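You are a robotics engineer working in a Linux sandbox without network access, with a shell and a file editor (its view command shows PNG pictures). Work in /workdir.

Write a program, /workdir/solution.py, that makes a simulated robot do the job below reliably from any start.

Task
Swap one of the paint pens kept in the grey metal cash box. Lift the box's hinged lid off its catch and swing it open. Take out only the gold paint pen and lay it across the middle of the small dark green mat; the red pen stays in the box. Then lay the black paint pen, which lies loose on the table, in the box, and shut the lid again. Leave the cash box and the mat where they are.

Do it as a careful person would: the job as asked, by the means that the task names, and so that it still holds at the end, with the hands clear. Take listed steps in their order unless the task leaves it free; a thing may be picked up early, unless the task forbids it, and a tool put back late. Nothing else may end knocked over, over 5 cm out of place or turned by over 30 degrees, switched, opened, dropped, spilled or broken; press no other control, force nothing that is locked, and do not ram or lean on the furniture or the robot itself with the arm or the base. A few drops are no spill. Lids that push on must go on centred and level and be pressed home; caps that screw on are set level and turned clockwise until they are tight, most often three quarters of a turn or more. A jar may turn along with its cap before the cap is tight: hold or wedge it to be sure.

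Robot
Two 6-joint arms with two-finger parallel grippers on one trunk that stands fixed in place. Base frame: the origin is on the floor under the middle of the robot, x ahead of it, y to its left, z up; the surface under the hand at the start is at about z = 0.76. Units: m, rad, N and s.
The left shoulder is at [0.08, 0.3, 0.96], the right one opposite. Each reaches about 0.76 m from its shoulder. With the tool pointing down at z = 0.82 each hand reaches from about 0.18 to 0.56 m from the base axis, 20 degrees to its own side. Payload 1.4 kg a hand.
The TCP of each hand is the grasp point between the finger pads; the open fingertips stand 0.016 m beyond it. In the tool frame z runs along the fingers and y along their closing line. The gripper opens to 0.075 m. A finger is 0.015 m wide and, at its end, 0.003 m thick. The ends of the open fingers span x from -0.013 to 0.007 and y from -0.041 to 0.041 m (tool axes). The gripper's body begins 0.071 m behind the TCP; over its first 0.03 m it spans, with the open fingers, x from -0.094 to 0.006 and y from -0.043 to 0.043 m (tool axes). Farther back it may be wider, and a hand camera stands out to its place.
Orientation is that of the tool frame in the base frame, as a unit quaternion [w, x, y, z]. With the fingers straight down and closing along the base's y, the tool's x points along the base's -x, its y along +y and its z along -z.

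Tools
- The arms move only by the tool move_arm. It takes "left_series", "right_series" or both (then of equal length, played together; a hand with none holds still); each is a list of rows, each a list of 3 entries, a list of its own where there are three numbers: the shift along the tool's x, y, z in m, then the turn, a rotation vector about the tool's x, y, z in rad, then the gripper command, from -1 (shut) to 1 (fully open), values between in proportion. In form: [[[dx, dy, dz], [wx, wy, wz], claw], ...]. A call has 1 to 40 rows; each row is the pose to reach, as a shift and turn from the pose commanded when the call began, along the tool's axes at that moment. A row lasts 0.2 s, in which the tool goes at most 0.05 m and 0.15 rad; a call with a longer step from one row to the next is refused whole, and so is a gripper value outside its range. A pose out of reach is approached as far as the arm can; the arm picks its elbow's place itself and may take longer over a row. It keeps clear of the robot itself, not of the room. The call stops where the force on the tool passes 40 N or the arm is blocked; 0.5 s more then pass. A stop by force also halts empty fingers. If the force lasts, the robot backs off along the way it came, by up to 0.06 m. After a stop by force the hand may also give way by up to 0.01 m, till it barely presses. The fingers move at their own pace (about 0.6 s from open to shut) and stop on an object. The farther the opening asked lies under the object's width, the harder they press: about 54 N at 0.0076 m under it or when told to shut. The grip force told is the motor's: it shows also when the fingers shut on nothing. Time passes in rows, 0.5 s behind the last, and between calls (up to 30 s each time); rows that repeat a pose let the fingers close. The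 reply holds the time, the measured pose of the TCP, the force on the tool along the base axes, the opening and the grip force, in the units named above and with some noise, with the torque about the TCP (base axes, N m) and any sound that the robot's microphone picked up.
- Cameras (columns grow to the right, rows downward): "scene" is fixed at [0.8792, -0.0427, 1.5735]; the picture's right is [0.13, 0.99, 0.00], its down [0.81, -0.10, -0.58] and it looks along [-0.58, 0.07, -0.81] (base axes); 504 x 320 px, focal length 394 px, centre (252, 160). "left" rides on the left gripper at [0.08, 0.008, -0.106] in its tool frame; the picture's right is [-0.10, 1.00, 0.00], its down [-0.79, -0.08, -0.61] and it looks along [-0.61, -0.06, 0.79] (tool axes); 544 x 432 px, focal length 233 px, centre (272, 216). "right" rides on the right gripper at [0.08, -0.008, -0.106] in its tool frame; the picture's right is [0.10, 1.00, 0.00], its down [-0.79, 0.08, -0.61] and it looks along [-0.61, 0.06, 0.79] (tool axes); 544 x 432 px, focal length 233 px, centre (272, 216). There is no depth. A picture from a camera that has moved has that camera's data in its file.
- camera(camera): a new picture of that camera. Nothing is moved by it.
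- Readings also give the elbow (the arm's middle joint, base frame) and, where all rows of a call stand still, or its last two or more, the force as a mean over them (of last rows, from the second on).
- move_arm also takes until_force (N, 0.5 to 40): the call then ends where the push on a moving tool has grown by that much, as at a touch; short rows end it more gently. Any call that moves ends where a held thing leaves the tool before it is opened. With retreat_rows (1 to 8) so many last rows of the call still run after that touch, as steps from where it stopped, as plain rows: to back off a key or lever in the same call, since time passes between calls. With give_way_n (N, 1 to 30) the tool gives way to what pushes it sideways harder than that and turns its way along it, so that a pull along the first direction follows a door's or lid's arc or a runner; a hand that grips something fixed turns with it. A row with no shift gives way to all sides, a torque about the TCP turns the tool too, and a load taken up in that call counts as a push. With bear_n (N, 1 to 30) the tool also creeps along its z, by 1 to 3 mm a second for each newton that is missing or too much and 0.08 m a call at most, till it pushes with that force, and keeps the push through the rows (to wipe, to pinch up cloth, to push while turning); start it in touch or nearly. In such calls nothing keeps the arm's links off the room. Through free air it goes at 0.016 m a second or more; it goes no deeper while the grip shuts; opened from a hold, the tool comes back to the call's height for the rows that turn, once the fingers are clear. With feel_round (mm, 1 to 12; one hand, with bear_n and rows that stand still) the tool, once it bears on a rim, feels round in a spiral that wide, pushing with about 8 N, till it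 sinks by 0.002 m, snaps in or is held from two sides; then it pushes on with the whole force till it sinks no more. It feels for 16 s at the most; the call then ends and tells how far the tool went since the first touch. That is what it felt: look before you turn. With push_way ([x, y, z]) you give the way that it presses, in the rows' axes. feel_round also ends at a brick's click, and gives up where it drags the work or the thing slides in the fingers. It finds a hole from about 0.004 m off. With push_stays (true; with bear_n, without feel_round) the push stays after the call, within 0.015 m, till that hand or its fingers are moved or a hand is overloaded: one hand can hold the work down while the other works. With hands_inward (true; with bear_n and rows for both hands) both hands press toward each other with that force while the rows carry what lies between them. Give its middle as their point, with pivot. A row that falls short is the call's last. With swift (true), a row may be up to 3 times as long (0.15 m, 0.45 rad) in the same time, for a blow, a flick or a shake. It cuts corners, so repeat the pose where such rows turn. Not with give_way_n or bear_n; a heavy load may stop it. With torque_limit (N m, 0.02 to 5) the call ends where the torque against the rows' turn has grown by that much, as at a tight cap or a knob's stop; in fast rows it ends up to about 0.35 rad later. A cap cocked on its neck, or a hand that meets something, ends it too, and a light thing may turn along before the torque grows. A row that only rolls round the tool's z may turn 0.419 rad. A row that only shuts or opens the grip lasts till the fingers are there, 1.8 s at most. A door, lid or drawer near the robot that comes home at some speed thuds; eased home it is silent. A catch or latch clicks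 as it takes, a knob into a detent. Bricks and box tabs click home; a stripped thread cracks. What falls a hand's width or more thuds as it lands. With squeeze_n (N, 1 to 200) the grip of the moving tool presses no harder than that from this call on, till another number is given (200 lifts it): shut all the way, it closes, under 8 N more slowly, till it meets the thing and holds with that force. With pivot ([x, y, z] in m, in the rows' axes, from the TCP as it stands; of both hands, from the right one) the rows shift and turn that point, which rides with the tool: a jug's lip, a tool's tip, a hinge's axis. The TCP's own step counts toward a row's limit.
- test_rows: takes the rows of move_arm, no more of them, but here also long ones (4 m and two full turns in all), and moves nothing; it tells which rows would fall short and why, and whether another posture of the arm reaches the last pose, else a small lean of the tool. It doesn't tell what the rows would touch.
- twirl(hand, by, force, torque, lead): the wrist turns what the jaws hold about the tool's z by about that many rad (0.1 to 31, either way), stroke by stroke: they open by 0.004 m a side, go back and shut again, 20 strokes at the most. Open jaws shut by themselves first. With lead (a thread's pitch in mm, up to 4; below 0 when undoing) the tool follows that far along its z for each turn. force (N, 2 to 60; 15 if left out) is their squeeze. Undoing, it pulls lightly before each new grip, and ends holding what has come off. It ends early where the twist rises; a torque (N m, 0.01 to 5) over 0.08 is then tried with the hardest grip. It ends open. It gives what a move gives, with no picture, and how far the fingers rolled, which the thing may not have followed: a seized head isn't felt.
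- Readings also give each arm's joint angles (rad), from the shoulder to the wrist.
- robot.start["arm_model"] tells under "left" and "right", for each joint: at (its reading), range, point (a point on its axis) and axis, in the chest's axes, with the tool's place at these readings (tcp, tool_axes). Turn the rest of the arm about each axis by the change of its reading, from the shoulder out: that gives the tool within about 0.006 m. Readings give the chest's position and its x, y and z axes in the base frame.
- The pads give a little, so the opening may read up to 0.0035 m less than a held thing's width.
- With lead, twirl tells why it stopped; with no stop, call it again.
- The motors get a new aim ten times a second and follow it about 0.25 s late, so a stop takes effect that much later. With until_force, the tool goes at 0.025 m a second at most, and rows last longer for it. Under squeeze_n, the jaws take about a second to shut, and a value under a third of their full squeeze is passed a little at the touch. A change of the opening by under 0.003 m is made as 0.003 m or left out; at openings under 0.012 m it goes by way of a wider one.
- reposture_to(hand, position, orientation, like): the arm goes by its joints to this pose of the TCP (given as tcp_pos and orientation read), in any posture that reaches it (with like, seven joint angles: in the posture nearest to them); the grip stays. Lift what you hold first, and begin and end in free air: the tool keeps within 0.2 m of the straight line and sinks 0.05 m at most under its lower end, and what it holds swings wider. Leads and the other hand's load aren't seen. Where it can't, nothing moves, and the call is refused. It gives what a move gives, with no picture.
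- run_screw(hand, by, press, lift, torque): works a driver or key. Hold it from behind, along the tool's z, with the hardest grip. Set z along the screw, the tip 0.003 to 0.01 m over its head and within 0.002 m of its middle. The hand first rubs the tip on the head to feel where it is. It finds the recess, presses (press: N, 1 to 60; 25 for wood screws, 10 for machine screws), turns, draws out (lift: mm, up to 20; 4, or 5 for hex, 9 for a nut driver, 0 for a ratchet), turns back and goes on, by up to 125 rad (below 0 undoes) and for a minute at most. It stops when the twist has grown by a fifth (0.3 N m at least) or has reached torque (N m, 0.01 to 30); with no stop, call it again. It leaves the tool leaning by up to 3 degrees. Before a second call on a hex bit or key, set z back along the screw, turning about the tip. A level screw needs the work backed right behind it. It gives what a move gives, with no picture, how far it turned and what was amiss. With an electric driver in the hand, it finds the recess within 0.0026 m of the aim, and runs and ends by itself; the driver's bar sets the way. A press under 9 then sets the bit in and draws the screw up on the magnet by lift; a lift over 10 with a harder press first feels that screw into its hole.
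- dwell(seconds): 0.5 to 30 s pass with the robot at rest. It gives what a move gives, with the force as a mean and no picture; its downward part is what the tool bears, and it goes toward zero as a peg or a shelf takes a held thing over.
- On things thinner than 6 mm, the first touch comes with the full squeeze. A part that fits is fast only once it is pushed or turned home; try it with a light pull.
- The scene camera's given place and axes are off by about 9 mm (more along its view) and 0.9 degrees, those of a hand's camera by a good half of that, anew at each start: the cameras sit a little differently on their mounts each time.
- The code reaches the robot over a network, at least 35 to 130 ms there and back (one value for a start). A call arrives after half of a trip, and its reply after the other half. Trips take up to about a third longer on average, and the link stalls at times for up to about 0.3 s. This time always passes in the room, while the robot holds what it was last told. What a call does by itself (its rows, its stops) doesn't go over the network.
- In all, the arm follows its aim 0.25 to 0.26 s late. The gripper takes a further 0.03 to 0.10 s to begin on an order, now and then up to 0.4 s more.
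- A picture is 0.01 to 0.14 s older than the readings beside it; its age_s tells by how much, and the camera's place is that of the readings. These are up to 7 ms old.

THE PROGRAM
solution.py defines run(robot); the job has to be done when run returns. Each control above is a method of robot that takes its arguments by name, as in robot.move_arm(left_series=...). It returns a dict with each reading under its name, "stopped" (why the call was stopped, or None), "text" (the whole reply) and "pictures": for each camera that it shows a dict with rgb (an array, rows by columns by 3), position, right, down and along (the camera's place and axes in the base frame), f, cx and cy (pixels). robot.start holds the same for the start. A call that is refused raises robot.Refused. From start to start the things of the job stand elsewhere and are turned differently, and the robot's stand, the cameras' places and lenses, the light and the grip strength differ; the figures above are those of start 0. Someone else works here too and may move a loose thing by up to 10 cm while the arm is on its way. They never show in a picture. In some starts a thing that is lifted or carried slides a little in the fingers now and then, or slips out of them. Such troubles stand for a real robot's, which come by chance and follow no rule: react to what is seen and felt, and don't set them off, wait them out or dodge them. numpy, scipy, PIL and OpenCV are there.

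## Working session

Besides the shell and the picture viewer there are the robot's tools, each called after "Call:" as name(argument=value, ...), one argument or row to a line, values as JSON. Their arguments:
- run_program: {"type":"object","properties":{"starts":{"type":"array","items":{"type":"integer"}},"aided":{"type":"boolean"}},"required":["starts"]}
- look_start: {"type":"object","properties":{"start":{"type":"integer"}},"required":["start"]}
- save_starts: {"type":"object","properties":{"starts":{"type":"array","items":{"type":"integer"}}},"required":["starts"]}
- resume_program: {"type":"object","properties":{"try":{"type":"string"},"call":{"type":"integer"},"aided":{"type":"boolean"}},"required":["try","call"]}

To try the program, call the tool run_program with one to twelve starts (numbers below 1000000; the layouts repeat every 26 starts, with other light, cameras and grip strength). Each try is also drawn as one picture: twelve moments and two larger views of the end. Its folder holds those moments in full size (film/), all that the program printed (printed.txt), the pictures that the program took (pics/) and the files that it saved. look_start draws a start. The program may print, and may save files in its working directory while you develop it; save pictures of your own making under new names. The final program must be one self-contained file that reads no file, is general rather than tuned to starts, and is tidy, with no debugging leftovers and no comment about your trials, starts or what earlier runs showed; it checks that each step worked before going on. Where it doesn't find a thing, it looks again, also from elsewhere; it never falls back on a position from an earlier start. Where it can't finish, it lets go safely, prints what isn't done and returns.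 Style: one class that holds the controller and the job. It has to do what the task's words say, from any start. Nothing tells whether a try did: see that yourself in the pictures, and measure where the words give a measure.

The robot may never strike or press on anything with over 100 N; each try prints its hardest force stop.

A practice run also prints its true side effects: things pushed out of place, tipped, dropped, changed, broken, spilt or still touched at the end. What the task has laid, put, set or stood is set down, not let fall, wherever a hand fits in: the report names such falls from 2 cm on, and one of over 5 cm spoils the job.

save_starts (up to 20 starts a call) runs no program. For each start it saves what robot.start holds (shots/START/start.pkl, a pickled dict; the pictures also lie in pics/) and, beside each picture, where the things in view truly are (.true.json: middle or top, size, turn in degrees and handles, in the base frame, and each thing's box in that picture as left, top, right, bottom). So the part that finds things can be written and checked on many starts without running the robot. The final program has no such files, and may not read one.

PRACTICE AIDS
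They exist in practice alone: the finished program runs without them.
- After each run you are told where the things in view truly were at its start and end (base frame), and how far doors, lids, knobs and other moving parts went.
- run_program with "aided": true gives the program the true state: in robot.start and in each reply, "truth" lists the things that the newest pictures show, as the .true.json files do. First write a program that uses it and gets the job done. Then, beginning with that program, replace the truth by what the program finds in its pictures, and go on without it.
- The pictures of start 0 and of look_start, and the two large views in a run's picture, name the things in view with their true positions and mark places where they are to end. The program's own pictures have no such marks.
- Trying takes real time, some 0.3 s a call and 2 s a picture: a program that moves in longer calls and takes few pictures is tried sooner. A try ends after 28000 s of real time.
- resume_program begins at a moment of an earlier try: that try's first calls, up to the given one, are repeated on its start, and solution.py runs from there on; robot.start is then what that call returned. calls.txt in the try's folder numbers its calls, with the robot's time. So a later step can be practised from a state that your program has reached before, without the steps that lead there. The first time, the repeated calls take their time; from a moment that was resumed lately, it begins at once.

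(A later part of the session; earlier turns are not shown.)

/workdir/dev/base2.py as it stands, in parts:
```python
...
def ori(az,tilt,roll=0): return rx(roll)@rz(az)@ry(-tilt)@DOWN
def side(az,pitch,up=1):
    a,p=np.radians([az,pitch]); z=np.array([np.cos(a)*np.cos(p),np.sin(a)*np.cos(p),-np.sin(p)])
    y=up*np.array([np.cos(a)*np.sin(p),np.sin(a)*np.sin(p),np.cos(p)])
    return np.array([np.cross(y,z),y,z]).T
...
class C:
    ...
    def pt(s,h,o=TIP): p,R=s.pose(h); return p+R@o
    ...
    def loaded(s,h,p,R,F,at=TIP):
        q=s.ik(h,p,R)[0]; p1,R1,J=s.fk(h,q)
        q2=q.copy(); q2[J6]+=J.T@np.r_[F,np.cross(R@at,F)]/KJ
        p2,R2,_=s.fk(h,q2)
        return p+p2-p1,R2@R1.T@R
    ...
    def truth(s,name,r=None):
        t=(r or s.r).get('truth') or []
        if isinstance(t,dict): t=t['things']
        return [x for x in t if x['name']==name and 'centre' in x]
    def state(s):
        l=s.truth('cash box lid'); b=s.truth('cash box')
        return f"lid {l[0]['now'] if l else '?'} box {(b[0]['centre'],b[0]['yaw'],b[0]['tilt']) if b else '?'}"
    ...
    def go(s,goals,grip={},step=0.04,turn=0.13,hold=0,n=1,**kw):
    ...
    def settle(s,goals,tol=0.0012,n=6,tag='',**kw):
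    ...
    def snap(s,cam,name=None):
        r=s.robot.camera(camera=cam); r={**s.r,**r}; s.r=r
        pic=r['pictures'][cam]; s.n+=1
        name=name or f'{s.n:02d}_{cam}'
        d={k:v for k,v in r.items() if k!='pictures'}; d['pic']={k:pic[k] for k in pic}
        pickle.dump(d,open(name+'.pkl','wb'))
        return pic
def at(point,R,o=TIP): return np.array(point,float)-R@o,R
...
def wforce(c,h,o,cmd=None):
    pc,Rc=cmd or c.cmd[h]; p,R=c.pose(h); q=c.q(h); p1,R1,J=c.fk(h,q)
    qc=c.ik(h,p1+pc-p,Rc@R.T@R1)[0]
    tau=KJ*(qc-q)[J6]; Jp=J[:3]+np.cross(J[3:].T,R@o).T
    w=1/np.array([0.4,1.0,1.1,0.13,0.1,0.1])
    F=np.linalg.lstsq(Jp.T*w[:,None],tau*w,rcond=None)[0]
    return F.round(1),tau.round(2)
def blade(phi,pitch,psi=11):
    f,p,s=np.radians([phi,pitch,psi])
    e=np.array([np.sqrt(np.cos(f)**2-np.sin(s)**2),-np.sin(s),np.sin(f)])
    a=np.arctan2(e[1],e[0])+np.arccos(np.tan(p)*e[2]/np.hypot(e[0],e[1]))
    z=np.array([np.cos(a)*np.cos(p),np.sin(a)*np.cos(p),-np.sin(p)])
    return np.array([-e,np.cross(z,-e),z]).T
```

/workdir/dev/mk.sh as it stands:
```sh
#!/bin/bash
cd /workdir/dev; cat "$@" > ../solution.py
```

```bash
cd /workdir/dev; cat > e19.py <<'E'
LOW=np.array([0.004,-0.0375,0.016])
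def run(robot):
    c=C(robot)
    b=np.array(c.truth('cash box')[0]['centre']); xb,yb=b[:2]; x0=xb-0.008
    RL=ori(0,15,-60); PSI=9; R0=blade(0,10,PSI)
    c.go({'right':([0.42,-0.27,0.92],side(60,50)),'left':at([x0,yb+0.15,0.88],RL)},{'left':-1})
    c.go({'right':at([x0,yb-0.13,0.82],R0,LOW),'left':at([x0,yb+0.11,0.805],RL)})
    c.snap('scene')
    c.settle({'right':at([x0,yb-0.10,0.806],R0,LOW),'left':at([x0,yb+0.095,0.80],RL)},n=3)
    c.settle({'right':at([x0,yb-0.088,0.807],R0,LOW),'left':at([x0,yb+0.088,0.80],RL)},n=3)
    pl=c.pt('left'); pr=c.pt('right',LOW)
    def pose(N,Fz,phi,z,dy=0):
        R=blade(phi,10+phi/20,PSI)
        return c.loaded('right',*at([pr[0],pr[1]+dy,z],R,LOW),[0,N,Fz],LOW),c.loaded('left',*at(pl,RL),[0,-N,0])
    def push(N,Fz,phi,z,tag,dy=0,**kw):
        r,l=pose(N,Fz,phi,z,dy)
        c.go({'right':r,'left':l},step=0.012,turn=0.06,**kw)
        print(tag,'R',(c.pt('right',LOW)-[xb,yb,0]).round(4),wforce(c,'right',LOW)[0],'L',(c.pt('left')-[xb,yb,0]).round(3),np.degrees(np.arcsin(-c.pose('right')[1][2,0])).round(0),c.state())
    push(2.5,0,0,0.807,'touch')
    push(2.5,4.5,0,0.814,'up')
    push(2,5,0,0.815,'up')
    pl=c.pt('left'); pr=c.pt('right',LOW)
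    for N in(10,20): push(N,4,0,pr[2],f'N{N}')
    for p in range(10,47,6): push(20,4,p,pr[2],f'p{p}')
    c.snap('right'); c.snap('scene')
    for N in(12,6,3,2): push(N,4,46,pr[2],f'N{N}')
    for k in range(4):
        pr=c.pt('right',LOW); push(2,4.5,46,pr[2],'lift')
    c.snap('right'); c.snap('scene')
E
./mk.sh base2.py e19.py
```

```text
(no output)
```

Call:
run_program(
  starts=[10,0],
  aided=true,
)

```text
start 10: the program ran to its end; ended at 30 s after 34 calls; force stops 0; side effects: cash box lid is still touched; picture: runs/027_start10/film.png
truly, at the start (base frame, m): cash box lid middle [0.47, 0.048, 0.836], turned to -0.0 degrees (shut 0.0, open 105.0); small craft mat middle [0.414, -0.207, 0.761], turned -32.0 degrees; paint pen middle [0.336, -0.13, 0.766], turned -90.0 degrees; paint pen cap middle [0.283, -0.131, 0.766], turned -90.0 degrees; tape backing middle [0.574, -0.186, 0.76], its own corners [[0.61, -0.166, 0.76], [0.536, -0.17, 0.76], [0.538, -0.206, 0.76], [0.613, -0.202, 0.76]], 100% lying open; tape backing middle [0.627, -0.293, 0.76], its own corners [[0.63, -0.266, 0.76], [0.603, -0.28, 0.76], [0.624, -0.319, 0.76], [0.651, -0.305, 0.76]], 100% lying open; 50 dollar hang tag middle [0.402, 0.537, 0.76], turned -177.0 degrees; 35 dollar hang tag middle [0.345, 0.537, 0.76], turned 180.0 degrees; cash box middle [0.47, 0.05, 0.786], turned 0.0 degrees; packed bath pouf middle [0.646, 0.467, 0.815], turned -86.0 degrees; fern gift bow middle [0.653, 0.441, 0.986], turned -88.0 degrees; fern gift bag middle [0.686, 0.451, 0.861]; bottle cap middle [0.694, 0.484, 0.914], turned -83.0 degrees; shower gel bottle middle [0.694, 0.484, 0.837], turned -83.0 degrees; cellophane sleeve middle [0.724, -0.212, 0.76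], its own corners [[0.84, -0.197, 0.76], [0.672, -0.108, 0.76], [0.608, -0.227, 0.76], [0.776, -0.316, 0.76]], 100% lying open; tape roll middle [0.661, -0.08, 0.769], turned -90.0 degrees
truly, at the end (base frame, m): cash box lid middle [0.472, 0.055, 0.89], turned to 42.7 degrees (shut 0.0, open 105.0); paint pen middle [0.451, -0.006, 0.77], turned -77.0 degrees; small craft mat middle [0.414, -0.207, 0.761], turned -32.0 degrees; paint pen middle [0.336, -0.13, 0.766], turned -90.0 degrees; cash box top [0.48, 0.02, 0.764], turned 13.0 degrees; cash box middle [0.48, 0.02, 0.786], turned 13.0 degrees; paint pen cap middle [0.444, 0.01, 0.77], turned -77.0 degrees; paint pen middle [0.495, 0.023, 0.77], turned -77.0 degrees; paint pen cap middle [0.4, -0.018, 0.77], turned -77.0 degrees; paint pen cap middle [0.283, -0.131, 0.766], turned -90.0 degrees; tape roll middle [0.661, -0.08, 0.769], turned -90.0 degrees; tape backing middle [0.574, -0.186, 0.76], its own corners [[0.61, -0.166, 0.76], [0.536, -0.17, 0.76], [0.538, -0.206, 0.76], [0.613, -0.202, 0.76]], 100% lying open; curling ribbon coil middle [0.732, 0.088, 0.772]; curling ribbon coil middle [0.776, 0.007, 0.779]; packed bath pouf middle [0.646, 0.467, 0.815], turned -86.0 degrees; leaflet middle [0.726, -0.196, 0.761], its own corners [[0.816, -0.177, 0.76], [0.678, -0.118, 0.76], [0.637, -0.215, 0.76], [0.774, -0.274, 0.76]], 100% lying open
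truly, parts that move: cash box lid turns from 0 (shut) to 105 (open) degrees: -0 at the start, -0 to 42.7 on the way, 42.7 at the end
touch R [-0.0084 -0.0851  0.8093] [-0.3  0.9 -0.3] L [-0.012  0.084  0.8  ] 0.0 lid -0.0 box ([0.47, 0.05, 0.786], 0.0, 0)
up R [-0.0099 -0.0851  0.8136] [0.1 1.2 3.8] L [-0.012  0.084  0.8  ] -0.0 lid -0.0 box ([0.47, 0.05, 0.786], 0.0, 0)
up R [-0.0094 -0.0852  0.818 ] [0.3 1.  4.2] L [-0.011  0.085  0.801] 0.0 lid 0.0 box ([0.47, 0.05, 0.786], 0.0, 0)
N10 R [-0.0105 -0.0836  0.8181] [0.2 9.6 3.7] L [-0.015  0.083  0.799] 0.0 lid 0.0 box ([0.47, 0.05, 0.787], 0.0, 0)
N20 R [-0.0092 -0.0808  0.8207] [-1.  17.7  2.2] L [-0.019  0.08   0.798] 1.0 lid 0.0 box ([0.468, 0.051, 0.788], 4.0, 1)
p10 R [-0.0088 -0.0822  0.819 ] [-0.  19.1  3.3] L [-0.021  0.078  0.797] 9.0 lid 0.2 box ([0.467, 0.049, 0.787], 4.0, 0)
p16 R [-0.0075 -0.082   0.8181] [-0.1 18.8  4.3] L [-0.022  0.078  0.797] 16.0 lid 0.7 box ([0.468, 0.049, 0.787], 5.0, 0)
p22 R [-0.0063 -0.0814  0.8193] [-0.6 18.1  4.3] L [-0.022  0.078  0.797] 23.0 lid 1.2 box ([0.469, 0.049, 0.787], 5.0, 0)
p28 R [-0.0029 -0.0804  0.8236] [-1.5 17.1  4.1] L [-0.023  0.077  0.797] 30.0 lid 1.7 box ([0.47, 0.049, 0.789], 7.0, 2)
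p34 R [ 0.001  -0.0776  0.8343] [-2.3 16.1  2.9] L [-0.027  0.075  0.796] 38.0 lid 7.6 box ([0.472, 0.05, 0.786], 9.0, 0)
p40 R [-0.0257 -0.0333  0.8712] [-3.7 -0.4  1.6] L [-0.046  0.045  0.81 ] 48.0 lid 34.5 box ([0.484, 0.026, 0.786], 17.0, 0)
p46 R [-0.0336 -0.0357  0.8688] [1.1 8.2 0.3] L [-0.048  0.043  0.815] 50.0 lid 34.3 box ([0.479, 0.02, 0.786], 13.0, 0)
N12 R [-0.0286 -0.0423  0.8617] [1.1 1.  0.2] L [-0.037  0.052  0.812] 50.0 lid 31.7 box ([0.479, 0.021, 0.786], 13.0, 0)
N6 R [-0.0219 -0.0556  0.8465] [ 0.9 -1.6  1.8] L [-0.025  0.067  0.805] 49.0 lid 25.7 box ([0.48, 0.02, 0.786], 13.0, 0)
N3 R [-0.0116 -0.0691  0.8403] [ 0.7 -0.2  1.4] L [-0.019  0.075  0.802] 48.0 lid 21.2 box ([0.48, 0.02, 0.786], 13.0, 0)
N2 R [-0.0096 -0.0726  0.8375] [ 0.4 -0.5  1.9] L [-0.018  0.077  0.801] 48.0 lid 19.6 box ([0.48, 0.02, 0.786], 13.0, 0)
lift R [-0.0085 -0.0662  0.8511] [1.4 2.5 1.2] L [-0.018  0.077  0.801] 48.0 lid 24.0 box ([0.48, 0.02, 0.786], 13.0, 0)
lift R [-0.0078 -0.0586  0.8665] [1.3 2.1 0.8] L [-0.018  0.077  0.801] 49.0 lid 29.7 box ([0.48, 0.02, 0.786], 13.0, 0)
lift R [-0.0071 -0.0489  0.8833] [0.4 0.6 1.7] L [-0.017  0.077  0.801] 49.0 lid 36.0 box ([0.48, 0.02, 0.786], 13.0, 0)
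lift R [-0.0071 -0.0393  0.9003] [0.3 0.5 1.6] L [-0.017  0.077  0.801] 49.0 lid 42.7 box ([0.48, 0.02, 0.786], 13.0, 0)

start 0: the program ran to its end; ended at 31 s after 33 calls; force stops 0; side effects: cash box lid is still touched; picture: runs/027_start0/film.png
truly, at the start (base frame, m): cash box lid middle [0.52, 0.098, 0.836], turned to -0.0 degrees (shut 0.0, open 105.0); small craft mat middle [0.524, -0.116, 0.761], turned 78.0 degrees; paint pen middle [0.386, -0.08, 0.766], turned -90.0 degrees; paint pen cap middle [0.333, -0.081, 0.766], turned -90.0 degrees; cash box middle [0.52, 0.1, 0.786], turned 0.0 degrees; paint pen middle [0.536, 0.1, 0.77], turned -90.0 degrees; tape backing middle [0.624, -0.136, 0.76], its own corners [[0.66, -0.116, 0.76], [0.586, -0.12, 0.76], [0.588, -0.156, 0.76], [0.663, -0.152, 0.76]], 100% lying open; tape backing middle [0.677, -0.243, 0.76], its own corners [[0.68, -0.216, 0.76], [0.653, -0.23, 0.76], [0.674, -0.269, 0.76], [0.701, -0.255, 0.76]], 100% lying open; 35 dollar hang tag middle [0.395, 0.587, 0.76], turned 180.0 degrees; 50 dollar hang tag middle [0.452, 0.587, 0.76], turned -177.0 degrees; 25 dollar hang tag middle [0.338, 0.587, 0.76], turned 177.0 degrees; ribbon offcut middle [0.69, -0.367, 0.762]; paper scrap middle [0.683, -0.502, 0.761], its own corners [[0.729, -0.466, 0.76], [0.624, -0.5, 0.76], [0.636, -0.538, 0.76], [0.741, -0.504, 0.76]], 100% lying open; packed bath pouf middle [0.696, 0.517, 0.815], turned -86.0 degrees; fern gift bow middle [0.703, 0.491, 0.986], turned -88.0 degrees; body mist bottle middle [0.75, 0.459, 0.855], turned -85.0 degrees
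truly, at the end (base frame, m): cash box lid middle [0.528, 0.107, 0.896], turned to 50.0 degrees (shut 0.0, open 105.0); paint pen middle [0.505, 0.037, 0.77], turned -79.0 degrees; small craft mat middle [0.524, -0.116, 0.761], turned 78.0 degrees; paint pen middle [0.386, -0.08, 0.766], turned -90.0 degrees; cash box top [0.536, 0.062, 0.764], turned 10.0 degrees; cash box middle [0.536, 0.062, 0.786], turned 10.0 degrees; paint pen cap middle [0.499, 0.054, 0.77], turned -80.0 degrees; paint pen middle [0.551, 0.064, 0.77], turned -80.0 degrees; paint pen cap middle [0.454, 0.026, 0.77], turned -79.0 degrees; paint pen cap middle [0.333, -0.081, 0.766], turned -90.0 degrees; curling ribbon coil middle [0.782, 0.138, 0.772]; tape backing middle [0.624, -0.136, 0.76], its own corners [[0.66, -0.116, 0.76], [0.586, -0.12, 0.76], [0.588, -0.156, 0.76], [0.663, -0.152, 0.76]], 100% lying open; curling ribbon coil middle [0.826, 0.057, 0.779]; body mist bottle middle [0.75, 0.459, 0.855], turned -85.0 degrees; packed bath pouf middle [0.696, 0.517, 0.815], turned -86.0 degrees; fern gift bag middle [0.736, 0.501, 0.861]
truly, parts that move: cash box lid turns from 0 (shut) to 105 (open) degrees: -0 at the start, -0 to 50 on the way, 50 at the end
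touch R [-0.0111 -0.0825  0.8089] [ 0.   0.7 -0.4] L [-0.012  0.083  0.798] 0.0 lid -0.0 box ([0.52, 0.1, 0.786], 0.0, 0)
up R [-0.01   -0.0811  0.8216] [-0.   0.6  2.3] L [-0.012  0.083  0.798] 1.0 lid -0.0 box ([0.52, 0.1, 0.786], 0.0, 0)
up R [-0.0097 -0.0815  0.8219] [0.1 0.3 3.3] L [-0.012  0.084  0.799] 1.0 lid 0.0 box ([0.52, 0.1, 0.786], 0.0, 0)
N10 R [-0.0122 -0.0747  0.8219] [-0.4  7.5  2.7] L [-0.018  0.079  0.794] 1.0 lid 0.0 box ([0.52, 0.098, 0.786], 0.0, 0)
N20 R [-0.0105 -0.0719  0.8234] [-1.  16.   3.3] L [-0.022  0.075  0.794] 1.0 lid 0.0 box ([0.519, 0.098, 0.787], 3.0, 0)
p10 R [-0.0098 -0.0732  0.8273] [-0.4 17.4  3.6] L [-0.023  0.073  0.794] 10.0 lid 0.3 box ([0.518, 0.097, 0.789], 4.0, 2)
p16 R [-0.0092 -0.0736  0.8265] [-0.6 17.4  3.5] L [-0.023  0.073  0.794] 17.0 lid 0.8 box ([0.519, 0.096, 0.788], 5.0, 1)
p22 R [-0.0058 -0.0731  0.8275] [-1.1 16.9  3.3] L [-0.024  0.072  0.794] 23.0 lid 1.3 box ([0.52, 0.097, 0.788], 7.0, 1)
p28 R [ 0.0012 -0.0721  0.8371] [-2.3 15.9  2.9] L [-0.029  0.069  0.793] 31.0 lid 1.7 box ([0.522, 0.096, 0.792], 11.0, 4)
p34 R [ 0.     -0.0554  0.8728] [-2.8 12.2  0.2] L [-0.035  0.059  0.797] 42.0 lid 22.0 box ([0.529, 0.09, 0.786], 16.0, 0)
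p40 R [-0.0413 -0.0228  0.8806] [ 0.3  5.4 -0.3] L [-0.046  0.032  0.812] 45.0 lid 37.4 box ([0.533, 0.063, 0.786], 13.0, 0)
p46 R [-0.0462 -0.0192  0.8858] [ 2.   8.  -0.3] L [-0.046  0.032  0.812] 49.0 lid 40.6 box ([0.528, 0.058, 0.786], 9.0, 0)
N12 R [-0.0389 -0.0291  0.8767] [ 2.6  2.3 -0.7] L [-0.038  0.041  0.81 ] 49.0 lid 37.2 box ([0.53, 0.06, 0.786], 9.0, 0)
N6 R [-0.0251 -0.0477  0.8609] [2.5 0.9 0.2] L [-0.026  0.061  0.802] 49.0 lid 29.2 box ([0.534, 0.062, 0.787], 9.0, 0)
N3 R [-0.018  -0.0575  0.8516] [ 1.5 -0.8  1.4] L [-0.022  0.07   0.798] 48.0 lid 25.0 box ([0.535, 0.062, 0.787], 10.0, 0)
N2 R [-0.0101 -0.0647  0.8506] [1.3 0.3 1. ] L [-0.018  0.074  0.799] 48.0 lid 23.2 box ([0.535, 0.062, 0.786], 10.0, 0)
lift R [-0.0103 -0.0566  0.8655] [1.3 2.1 1.2] L [-0.018  0.074  0.799] 48.0 lid 28.0 box ([0.536, 0.062, 0.786], 10.0, 0)
lift R [-0.0097 -0.0473  0.8841] [1.4 2.2 0.9] L [-0.018  0.074  0.799] 48.0 lid 34.8 box ([0.536, 0.062, 0.786], 10.0, 0)
lift R [-0.0085 -0.0371  0.9034] [0.5 1.1 1. ] L [-0.018  0.074  0.799] 49.0 lid 41.9 box ([0.536, 0.062, 0.786], 10.0, 0)
lift R [-0.0072 -0.0261  0.9238] [0.4 0.7 1.5] L [-0.018  0.074  0.799] 49.0 lid 49.9 box ([0.536, 0.062, 0.786], 10.0, 0)
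```

```bash
cd /workdir; head -8 runs/027_start10/printed.txt;  head -8 runs/027_start0/printed.txt
```

```text
touch R [-0.0084 -0.0851  0.8093] [-0.3  0.9 -0.3] L [-0.012  0.084  0.8  ] 0.0 lid -0.0 box ([0.47, 0.05, 0.786], 0.0, 0)
up R [-0.0099 -0.0851  0.8136] [0.1 1.2 3.8] L [-0.012  0.084  0.8  ] -0.0 lid -0.0 box ([0.47, 0.05, 0.786], 0.0, 0)
up R [-0.0094 -0.0852  0.818 ] [0.3 1.  4.2] L [-0.011  0.085  0.801] 0.0 lid 0.0 box ([0.47, 0.05, 0.786], 0.0, 0)
N10 R [-0.0105 -0.0836  0.8181] [0.2 9.6 3.7] L [-0.015  0.083  0.799] 0.0 lid 0.0 box ([0.47, 0.05, 0.787], 0.0, 0)
N20 R [-0.0092 -0.0808  0.8207] [-1.  17.7  2.2] L [-0.019  0.08   0.798] 1.0 lid 0.0 box ([0.468, 0.051, 0.788], 4.0, 1)
p10 R [-0.0088 -0.0822  0.819 ] [-0.  19.1  3.3] L [-0.021  0.078  0.797] 9.0 lid 0.2 box ([0.467, 0.049, 0.787], 4.0, 0)
p16 R [-0.0075 -0.082   0.8181] [-0.1 18.8  4.3] L [-0.022  0.078  0.797] 16.0 lid 0.7 box ([0.468, 0.049, 0.787], 5.0, 0)
p22 R [-0.0063 -0.0814  0.8193] [-0.6 18.1  4.3] L [-0.022  0.078  0.797] 23.0 lid 1.2 box ([0.469, 0.049, 0.787], 5.0, 0)
touch R [-0.0111 -0.0825  0.8089] [ 0.   0.7 -0.4] L [-0.012  0.083  0.798] 0.0 lid -0.0 box ([0.52, 0.1, 0.786], 0.0, 0)
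up R [-0.01   -0.0811  0.8216] [-0.   0.6  2.3] L [-0.012  0.083  0.798] 1.0 lid -0.0 box ([0.52, 0.1, 0.786], 0.0, 0)
up R [-0.0097 -0.0815  0.8219] [0.1 0.3 3.3] L [-0.012  0.084  0.799] 1.0 lid 0.0 box ([0.52, 0.1, 0.786], 0.0, 0)
N10 R [-0.0122 -0.0747  0.8219] [-0.4  7.5  2.7] L [-0.018  0.079  0.794] 1.0 lid 0.0 box ([0.52, 0.098, 0.786], 0.0, 0)
N20 R [-0.0105 -0.0719  0.8234] [-1.  16.   3.3] L [-0.022  0.075  0.794] 1.0 lid 0.0 box ([0.519, 0.098, 0.787], 3.0, 0)
p10 R [-0.0098 -0.0732  0.8273] [-0.4 17.4  3.6] L [-0.023  0.073  0.794] 10.0 lid 0.3 box ([0.518, 0.097, 0.789], 4.0, 2)
p16 R [-0.0092 -0.0736  0.8265] [-0.6 17.4  3.5] L [-0.023  0.073  0.794] 17.0 lid 0.8 box ([0.519, 0.096, 0.788], 5.0, 1)
p22 R [-0.0058 -0.0731  0.8275] [-1.1 16.9  3.3] L [-0.024  0.072  0.794] 23.0 lid 1.3 box ([0.52, 0.097, 0.788], 7.0, 1)
```

```bash
cd /workdir; ls; ls dev; ls runs | tail -8; cat dev/base2.py; cat dev/e19.py; cat dev/mk.sh
```

```text
__pycache__
dev
mont.py
pics
runs
shots
solution.py
start0
tab.py
z.py
base.py
base2.py
cmd.py
crop.py
e1.py
e10.py
e11.py
e12.py
e13.py
e14.py
e15.py
e16.py
e17.py
e18.py
e19.py
e2.py
e3.py
e4.py
e5.py
e6.py
e7.py
e8.py
e9.py
fitk.py
fo.py
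kin.py
lag.py
lay.py
mk.sh
ov.py
r1.py
r2.py
r3.py
r4.py
rs.py
view.py
021_start10
022_start10
023_start10
024_start13
025_start13
026_start10
027_start0
027_start10
import numpy as np, pickle, json
from scipy.spatial.transform import Rotation as Rot
import cv2
np.set_printoptions(precision=4, suppress=True, linewidth=150)
DOWN=np.diag([-1.,1.,-1.])
def rx(a): return Rot.from_euler('x',a,degrees=True).as_matrix()
def ry(a): return Rot.from_euler('y',a,degrees=True).as_matrix()
def rz(a): return Rot.from_euler('z',a,degrees=True).as_matrix()
def quat(q): return Rot.from_quat([q[1],q[2],q[3],q[0]]).as_matrix()
def logm(R): return Rot.from_matrix(R).as_rotvec()
def expm(v): return Rot.from_rotvec(v).as_matrix()
def ori(az,tilt,roll=0): return rx(roll)@rz(az)@ry(-tilt)@DOWN
def side(az,pitch,up=1):
    a,p=np.radians([az,pitch]); z=np.array([np.cos(a)*np.cos(p),np.sin(a)*np.cos(p),-np.sin(p)])
    y=up*np.array([np.cos(a)*np.sin(p),np.sin(a)*np.sin(p),np.cos(p)])
    return np.array([np.cross(y,z),y,z]).T
J6=[0,1,3,4,5,6]; KJ=np.array([80,80,80,10,10,10.])
HANDS=('left','right')
TIP=np.array([-0.003,0,0.016])
class C:
    def __init__(s,robot):
        s.robot=robot; s.r=robot.start; s.n=0; s.log=[]
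        s.model=robot.start.get('arm_model') or MODEL
        s.cmd={h:s.pose(h) for h in HANDS}
        s.grip={h:float(np.clip(s.r[h+'_finger_gap']/0.0375-1,-1,1)) if s.r[h+'_grasp_force']<10 else -1. for h in HANDS}
    def pose(s,h): return np.array(s.r[h+'_tcp_pos']),quat(s.r[h+'_orientation'])
    def pt(s,h,o=TIP): p,R=s.pose(h); return p+R@o
    def q(s,h): return np.array(s.r[h+'_joint angles'])
    def fk(s,h,q):
        m=s.model[h]; R=np.eye(3); t=np.zeros(3); ax=[]
        for i in J6:
            a=np.array(m['axis'][i]); a=a/np.linalg.norm(a); c=np.array(m['point'][i])
            ax.append((R@a,R@c+t))
            Ri=expm(a*(q[i]-m['at'][i])); t=t+R@(c-Ri@c); R=R@Ri
        p=R@np.array(m['tcp'])+t
        J=np.array([np.r_[np.cross(a,p-c),a] for a,c in ax]).T
        return p+s.r['chest position'],R@np.array(m['tool_axes']).T,J
    def ik(s,h,p,R,q=None):
        q=s.q(h) if q is None else np.array(q); rg=np.array(s.model[h]['range'])
        for i in range(40):
            pp,RR,J=s.fk(h,q); e=np.r_[p-pp,logm(R@RR.T)]
            if np.abs(e).max()<2e-4: break
            d=np.linalg.solve(J.T@J+1e-4*np.eye(6),J.T@e)
            q[J6]+=d*min(1,0.4/np.abs(d).max()); q=np.clip(q,rg[:,0],rg[:,1])
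        return q,np.abs(e).max(),np.minimum(q-rg[:,0],rg[:,1]-q)[J6].min()
    def loaded(s,h,p,R,F,at=TIP):
        q=s.ik(h,p,R)[0]; p1,R1,J=s.fk(h,q)
        q2=q.copy(); q2[J6]+=J.T@np.r_[F,np.cross(R@at,F)]/KJ
        p2,R2,_=s.fk(h,q2)
        return p+p2-p1,R2@R1.T@R
    def force(s,h):
        pc,Rc=s.cmd[h]; p,R=s.pose(h); q=s.q(h); p1,R1,J=s.fk(h,q)
        qc=s.ik(h,p1+pc-p,Rc@R.T@R1)[0]
        return np.linalg.solve(J.T,KJ*(qc-q)[J6])[:3]
    def truth(s,name,r=None):
        t=(r or s.r).get('truth') or []
        if isinstance(t,dict): t=t['things']
        return [x for x in t if x['name']==name and 'centre' in x]
    def state(s):
        l=s.truth('cash box lid'); b=s.truth('cash box')
        return f"lid {l[0]['now'] if l else '?'} box {(b[0]['centre'],b[0]['yaw'],b[0]['tilt']) if b else '?'}"
    def play(s,paths,grip={},tag='',**kw):
        s.grip.update(grip); args={}
        n=max(len(v) for v in paths.values())
        for h,poses in paths.items():
            p0,R0=s.cmd[h]; poses=list(poses)+[poses[-1]]*(n-len(poses))
            args[h+'_series']=[[list(map(float,R0.T@(p-p0))),list(map(float,logm(R0.T@R))),float(s.grip[h])] for p,R in poses]
        s.r=s.robot.move_arm(**args,**kw)
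        for h in paths: s.cmd[h]=paths[h][-1]
        s.log.append((tag,dict(s.cmd),{k:v for k,v in s.r.items() if k not in('pictures',)})); pickle.dump(s.log,open('log.pkl','wb'))
        extra=[l for l in s.r['text'].split('\n') if not l.startswith(('clock','left_','right_','chest','left joints','right joints'))]
        if extra: print('   ',[e[:150] for e in extra])
        if s.r['stopped']:
            for h in paths: s.cmd[h]=s.pose(h)
        if tag: print(tag,*[f'{h[0]} {s.pose(h)[0]} F {s.force(h).round(1)} g {s.r[h+"_finger_gap"]}' for h in paths],s.state())
        return s.r
    def line(s,h,p=None,R=None,step=0.04,turn=0.13,start=None):
        p0,R0=start or s.cmd[h]
        p=p0 if p is None else np.array(p,float); R=R0 if R is None else R
        w=logm(R0.T@R)
        n=max(1,int(np.ceil(max(np.linalg.norm(p-p0)/step,np.linalg.norm(w)/turn))))
        return [(p0+(p-p0)*i/n,R0@expm(w*i/n)) for i in range(1,n+1)]
    def go(s,goals,grip={},step=0.04,turn=0.13,hold=0,n=1,**kw):
        n=max([n]+[len(s.line(h,*g,step,turn)) for h,g in goals.items()]); paths={}
        for h,(p,R) in goals.items():
            p0,R0=s.cmd[h]; w=logm(R0.T@R); p=np.array(p,float)
            paths[h]=[(p0+(p-p0)*i/n,R0@expm(w*i/n)) for i in range(1,n+1)]+[(p,R)]*hold
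        for k in range(0,n+hold,40):
            r=s.play({h:v[k:k+40] for h,v in paths.items()},grip,**kw)
            if r['stopped']: break
        return r
    def move(s,h,p=None,R=None,grip=None,**kw):
        return s.go({h:(s.cmd[h][0] if p is None else p,s.cmd[h][1] if R is None else R)},{} if grip is None else {h:grip},**kw)
    def settle(s,goals,tol=0.0012,n=6,tag='',**kw):
        s.go(goals,**kw)
        for i in range(n):
            g={}
            for h,(p,R) in goals.items():
                pm,Rm=s.pose(h); pc,Rc=s.cmd[h]
                if np.linalg.norm(pm-p)>tol: g[h]=(pc+0.8*(p-pm),expm(0.8*logm(R@Rm.T))@Rc)
            if not g: break
            s.go(g)
        if tag: print(tag,'settled',i,*[((s.pose(h)[0]-g[0])*1000).round(1) for h,g in goals.items()],s.state())
    def snap(s,cam,name=None):
        r=s.robot.camera(camera=cam); r={**s.r,**r}; s.r=r
        pic=r['pictures'][cam]; s.n+=1
        name=name or f'{s.n:02d}_{cam}'
        d={k:v for k,v in r.items() if k!='pictures'}; d['pic']={k:pic[k] for k in pic}
        pickle.dump(d,open(name+'.pkl','wb'))
        return pic
def at(point,R,o=TIP): return np.array(point,float)-R@o,R
MODEL={'left': {'at': [0.00559, 0.46443, 0.0, 1.62665, 1.04999, 1.57673, -0.00384], 'range': [[-2.58309, 3.01942], [-1.53589, 2.05949], [0.0, 0.0], [0.03491, 3.05433], [-1.53589, 1.53589], [0.03491, 3.10669], [-2.05949, 2.05949]], 'point': [[0.06, 0.3, -0.0409], [0.08, 0.2999, 0.0], [0.08, 0.2999, 0.0], [0.1982, 0.2992, 0.236], [0.4406, 0.2978, 0.1663], [0.4802, 0.2976, 0.0923], [0.4407, 0.2981, 0.057]], 'axis': [[0.0, 0.0, -1.0], [0.0056, 1.0, 0.0], [0.0, 0.0, 0.0], [0.0056, 1.0, 0.0], [0.0056, 1.0, 0.0], [1.0, -0.0056, 0.0006], [-0.0006, -0.006, 1.0]], 'slides': [False, False, False, False, False, False, False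], 'tcp': [0.3968, 0.2993, -0.074], 'tool_axes': [[-1.0, 0.0095, -0.0006], [0.0095, 0.9999, 0.006], [0.0006, 0.006, -1.0]]}, 'right': {'at': [0.00541, 0.46775, 0.0, 1.62769, 1.04318, 1.57638, -0.00541], 'range': [[-2.58309, 3.01942], [-1.53589, 2.05949], [0.0, 0.0], [0.03491, 3.05433], [-1.53589, 1.53589], [0.03491, 3.10669], [-2.05949, 2.05949]], 'point': [[0.06, -0.3, -0.0409], [0.08, -0.2999, 0.0], [0.08, -0.2999, 0.0], [0.199, -0.2992, 0.2357], [0.4411, -0.2979, 0.1649], [0.4808, -0.2978, 0.091], [0.4415, -0.2982, 0.0556]], 'axis': [[0.0, 0.0, 1.0], [-0.0053, 1.0, 0.0], [0.0, 0.0, 0.0], [-0.0053, 1.0, 0.0], [-0.0053, 1.0, 0.0], [-1.0, -0.0053, -0.0031], [0.0031, -0.0056, -1.0]], 'slides': [False, False, False, False, False, False, False], 'tcp': [0.3979, -0.2994, -0.0755], 'tool_axes': [[-0.9999, -0.0108, -0.0031], [-0.0108, 0.9999, -0.0056], [0.0031, -0.0056, -1.0]]}}
def top(az,pitch):
    a,p=np.radians([az,pitch]); z=np.array([np.cos(a)*np.cos(p),np.sin(a)*np.cos(p),-np.sin(p)])
    x=np.array([np.cos(a)*np.sin(p),np.sin(a)*np.sin(p),np.cos(p)])
    return np.array([x,np.cross(z,x),z]).T
def wforce(c,h,o,cmd=None):
    pc,Rc=cmd or c.cmd[h]; p,R=c.pose(h); q=c.q(h); p1,R1,J=c.fk(h,q)
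    qc=c.ik(h,p1+pc-p,Rc@R.T@R1)[0]
    tau=KJ*(qc-q)[J6]; Jp=J[:3]+np.cross(J[3:].T,R@o).T
    w=1/np.array([0.4,1.0,1.1,0.13,0.1,0.1])
    F=np.linalg.lstsq(Jp.T*w[:,None],tau*w,rcond=None)[0]
    return F.round(1),tau.round(2)
def blade(phi,pitch,psi=11):
    f,p,s=np.radians([phi,pitch,psi])
    e=np.array([np.sqrt(np.cos(f)**2-np.sin(s)**2),-np.sin(s),np.sin(f)])
    a=np.arctan2(e[1],e[0])+np.arccos(np.tan(p)*e[2]/np.hypot(e[0],e[1]))
    z=np.array([np.cos(a)*np.cos(p),np.sin(a)*np.cos(p),-np.sin(p)])
    return np.array([-e,np.cross(z,-e),z]).T
LOW=np.array([0.004,-0.0375,0.016])
def run(robot):
    c=C(robot)
    b=np.array(c.truth('cash box')[0]['centre']); xb,yb=b[:2]; x0=xb-0.008
    RL=ori(0,15,-60); PSI=9; R0=blade(0,10,PSI)
    c.go({'right':([0.42,-0.27,0.92],side(60,50)),'left':at([x0,yb+0.15,0.88],RL)},{'left':-1})
    c.go({'right':at([x0,yb-0.13,0.82],R0,LOW),'left':at([x0,yb+0.11,0.805],RL)})
    c.snap('scene')
    c.settle({'right':at([x0,yb-0.10,0.806],R0,LOW),'left':at([x0,yb+0.095,0.80],RL)},n=3)
    c.settle({'right':at([x0,yb-0.088,0.807],R0,LOW),'left':at([x0,yb+0.088,0.80],RL)},n=3)
    pl=c.pt('left'); pr=c.pt('right',LOW)
    def pose(N,Fz,phi,z,dy=0):
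        R=blade(phi,10+phi/20,PSI)
        return c.loaded('right',*at([pr[0],pr[1]+dy,z],R,LOW),[0,N,Fz],LOW),c.loaded('left',*at(pl,RL),[0,-N,0])
    def push(N,Fz,phi,z,tag,dy=0,**kw):
        r,l=pose(N,Fz,phi,z,dy)
        c.go({'right':r,'left':l},step=0.012,turn=0.06,**kw)
        print(tag,'R',(c.pt('right',LOW)-[xb,yb,0]).round(4),wforce(c,'right',LOW)[0],'L',(c.pt('left')-[xb,yb,0]).round(3),np.degrees(np.arcsin(-c.pose('right')[1][2,0])).round(0),c.state())
    push(2.5,0,0,0.807,'touch')
    push(2.5,4.5,0,0.814,'up')
    push(2,5,0,0.815,'up')
    pl=c.pt('left'); pr=c.pt('right',LOW)
    for N in(10,20): push(N,4,0,pr[2],f'N{N}')
    for p in range(10,47,6): push(20,4,p,pr[2],f'p{p}')
    c.snap('right'); c.snap('scene')
    for N in(12,6,3,2): push(N,4,46,pr[2],f'N{N}')
    for k in range(4):
        pr=c.pt('right',LOW); push(2,4.5,46,pr[2],'lift')
    c.snap('right'); c.snap('scene')
#!/bin/bash
cd /workdir/dev; cat "$@" > ../solution.py
```

```bash
cd /workdir/dev; cat kin.py; cat rs.py; cat lay.py; cat crop.py; cat r4.py | head -40
```

```text
import numpy as np, pickle
from scipy.spatial.transform import Rotation as Rot
from scipy.optimize import least_squares
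from base import *
M=pickle.load(open('/workdir/shots/0/start.pkl','rb'))['arm_model']
CH=np.array([0,0,0.96])
def fk(h,q,pts=False):
    m=M[h]; R=np.eye(3); t=np.zeros(3); P=[]
    for i in range(7):
        if i==2: continue
        a=np.array(m['axis'][i]); a=a/np.linalg.norm(a); c=np.array(m['point'][i])
        Ri=expm(a*(q[i]-m['at'][i]))
        P.append(R@c+t+CH)
        t=t+R@(c-Ri@c); R=R@Ri
    p=R@np.array(m['tcp'])+t+CH; Rt=R@np.array(m['tool_axes']).T
    return (p,Rt,P) if pts else (p,Rt)
IDX=[0,1,3,4,5,6]
def ik(h,p,R,q0=None):
    m=M[h]; rg=np.array(m['range'])[IDX]
    q0=np.array(m['at'] if q0 is None else q0)
    def full(x):
        q=np.zeros(7); q[IDX]=x; return q
    def f(x):
        pp,RR=fk(h,full(x)); return np.r_[(pp-p)*5,logm(RR.T@R)]
    r=least_squares(f,np.clip(q0[IDX],rg[:,0]+1e-3,rg[:,1]-1e-3),bounds=(rg[:,0],rg[:,1]))
    return full(r.x),np.linalg.norm(r.fun),np.min(np.minimum(r.x-rg[:,0],rg[:,1]-r.x))
def jac(h,q):
    p,R=fk(h,q); J=np.zeros((6,6))
    for k,i in enumerate(IDX):
        d=np.array(q,float); d[i]+=1e-5; pp,RR=fk(h,d)
        J[:,k]=np.r_[pp-p,logm(RR@R.T)]/1e-5
    return J
import sys,pickle,glob,re
import numpy as np
run,idx=sys.argv[1],int(sys.argv[2])
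L=pickle.load(open(f'/workdir/runs/{run}/log.pkl','rb'))
calls=[l.split() for l in open(f'/workdir/runs/{run}/calls.txt') if l[0].isdigit()]
mv=[int(c[0]) for c in calls if c[3]=='move_arm']
k=len(L)-1-len([m for m in mv if m>idx])
cmd=L[k][1]
open('/workdir/dev/cmd.py','w').write('CMD={'+','.join(f"'{h}':(np.array({p.tolist()}),np.array({R.tolist()}))" for h,(p,R) in cmd.items())+'}\n')
print('log',k,L[k][2]['clock'],calls[idx-1])
import json,glob,numpy as np,pickle
def things(n):
    out=[]
    for f in sorted(glob.glob(f'/workdir/shots/{n}/pics/*.true.json')):
        d=json.load(open(f)); d=d['things'] if isinstance(d,dict) else d
        for t in d:
            if not any(o['name']==t['name'] and o.get('centre')==t.get('centre') for o in out): out.append(t)
    return out
if __name__=='__main__':
  for n in range(40):
    T=things(n)
    b=[t for t in T if t['name']=='cash box'][0]; m=[t for t in T if t['name']=='small craft mat' and 'centre' in t][0]
    pens=[(t['centre'][:2],t['yaw']) for t in T if t['name']=='paint pen' and 'centre' in t]
    print(n,b['centre'][:2],b['yaw'],'mat',m['centre'][:2],m['yaw'],pens)
import sys,pickle,numpy as np,cv2
def load(f):
    return pickle.load(open(f,'rb'))['pic']['rgb'] if f.endswith('pkl') else cv2.imread(f)[...,::-1]
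def crop(f,x0,y0,x1,y1,S,g=0.6):
    im=cv2.resize(load(f)[y0:y1,x0:x1],None,fx=S,fy=S,interpolation=cv2.INTER_CUBIC)
    return np.clip(255*(im/255.)**g,0,255).astype(np.uint8)
def save(ims,cols,out='/workdir/pics/v.png'):
    h=max(i.shape[0] for i in ims); w=max(i.shape[1] for i in ims)
    W=np.zeros((h*((len(ims)+cols-1)//cols),w*cols,3),np.uint8)
    for k,i in enumerate(ims): W[(k//cols)*h:(k//cols)*h+i.shape[0],(k%cols)*w:(k%cols)*w+i.shape[1]]=i
    cv2.imwrite(out,W[...,::-1])
from kin import *
from base2 import blade
LOW=np.array([0.004,-0.0375,0.016])
B=[(0.47,0.05),(0.47,0.15),(0.52,0.15),(0.57,0.05)]
for sched in ([(0,8),(15,10),(30,12),(45,14),(52,15)],[(0,12),(15,13),(30,15),(45,17),(52,18)]):
 for xb,yb in B:
    q=[0.2,0.8,0,1.9,-0.5,0.5,0.8]
    for phi,pt in sched:
        R=blade(phi,pt)
        p=np.array([xb-0.01,yb-0.084,0.814])-R@LOW
        q,e,m=ik('right',p,R,q)
        cam=p+R@[0.095,-0.008,-0.122]
        print(xb,yb,phi,pt,'az',np.degrees(np.arctan2(R[1,2],R[0,2])).round(0),np.degrees(q).round(0),round(e,3),round(m,2),'cam',(cam-[xb,yb,0]).round(3))
```

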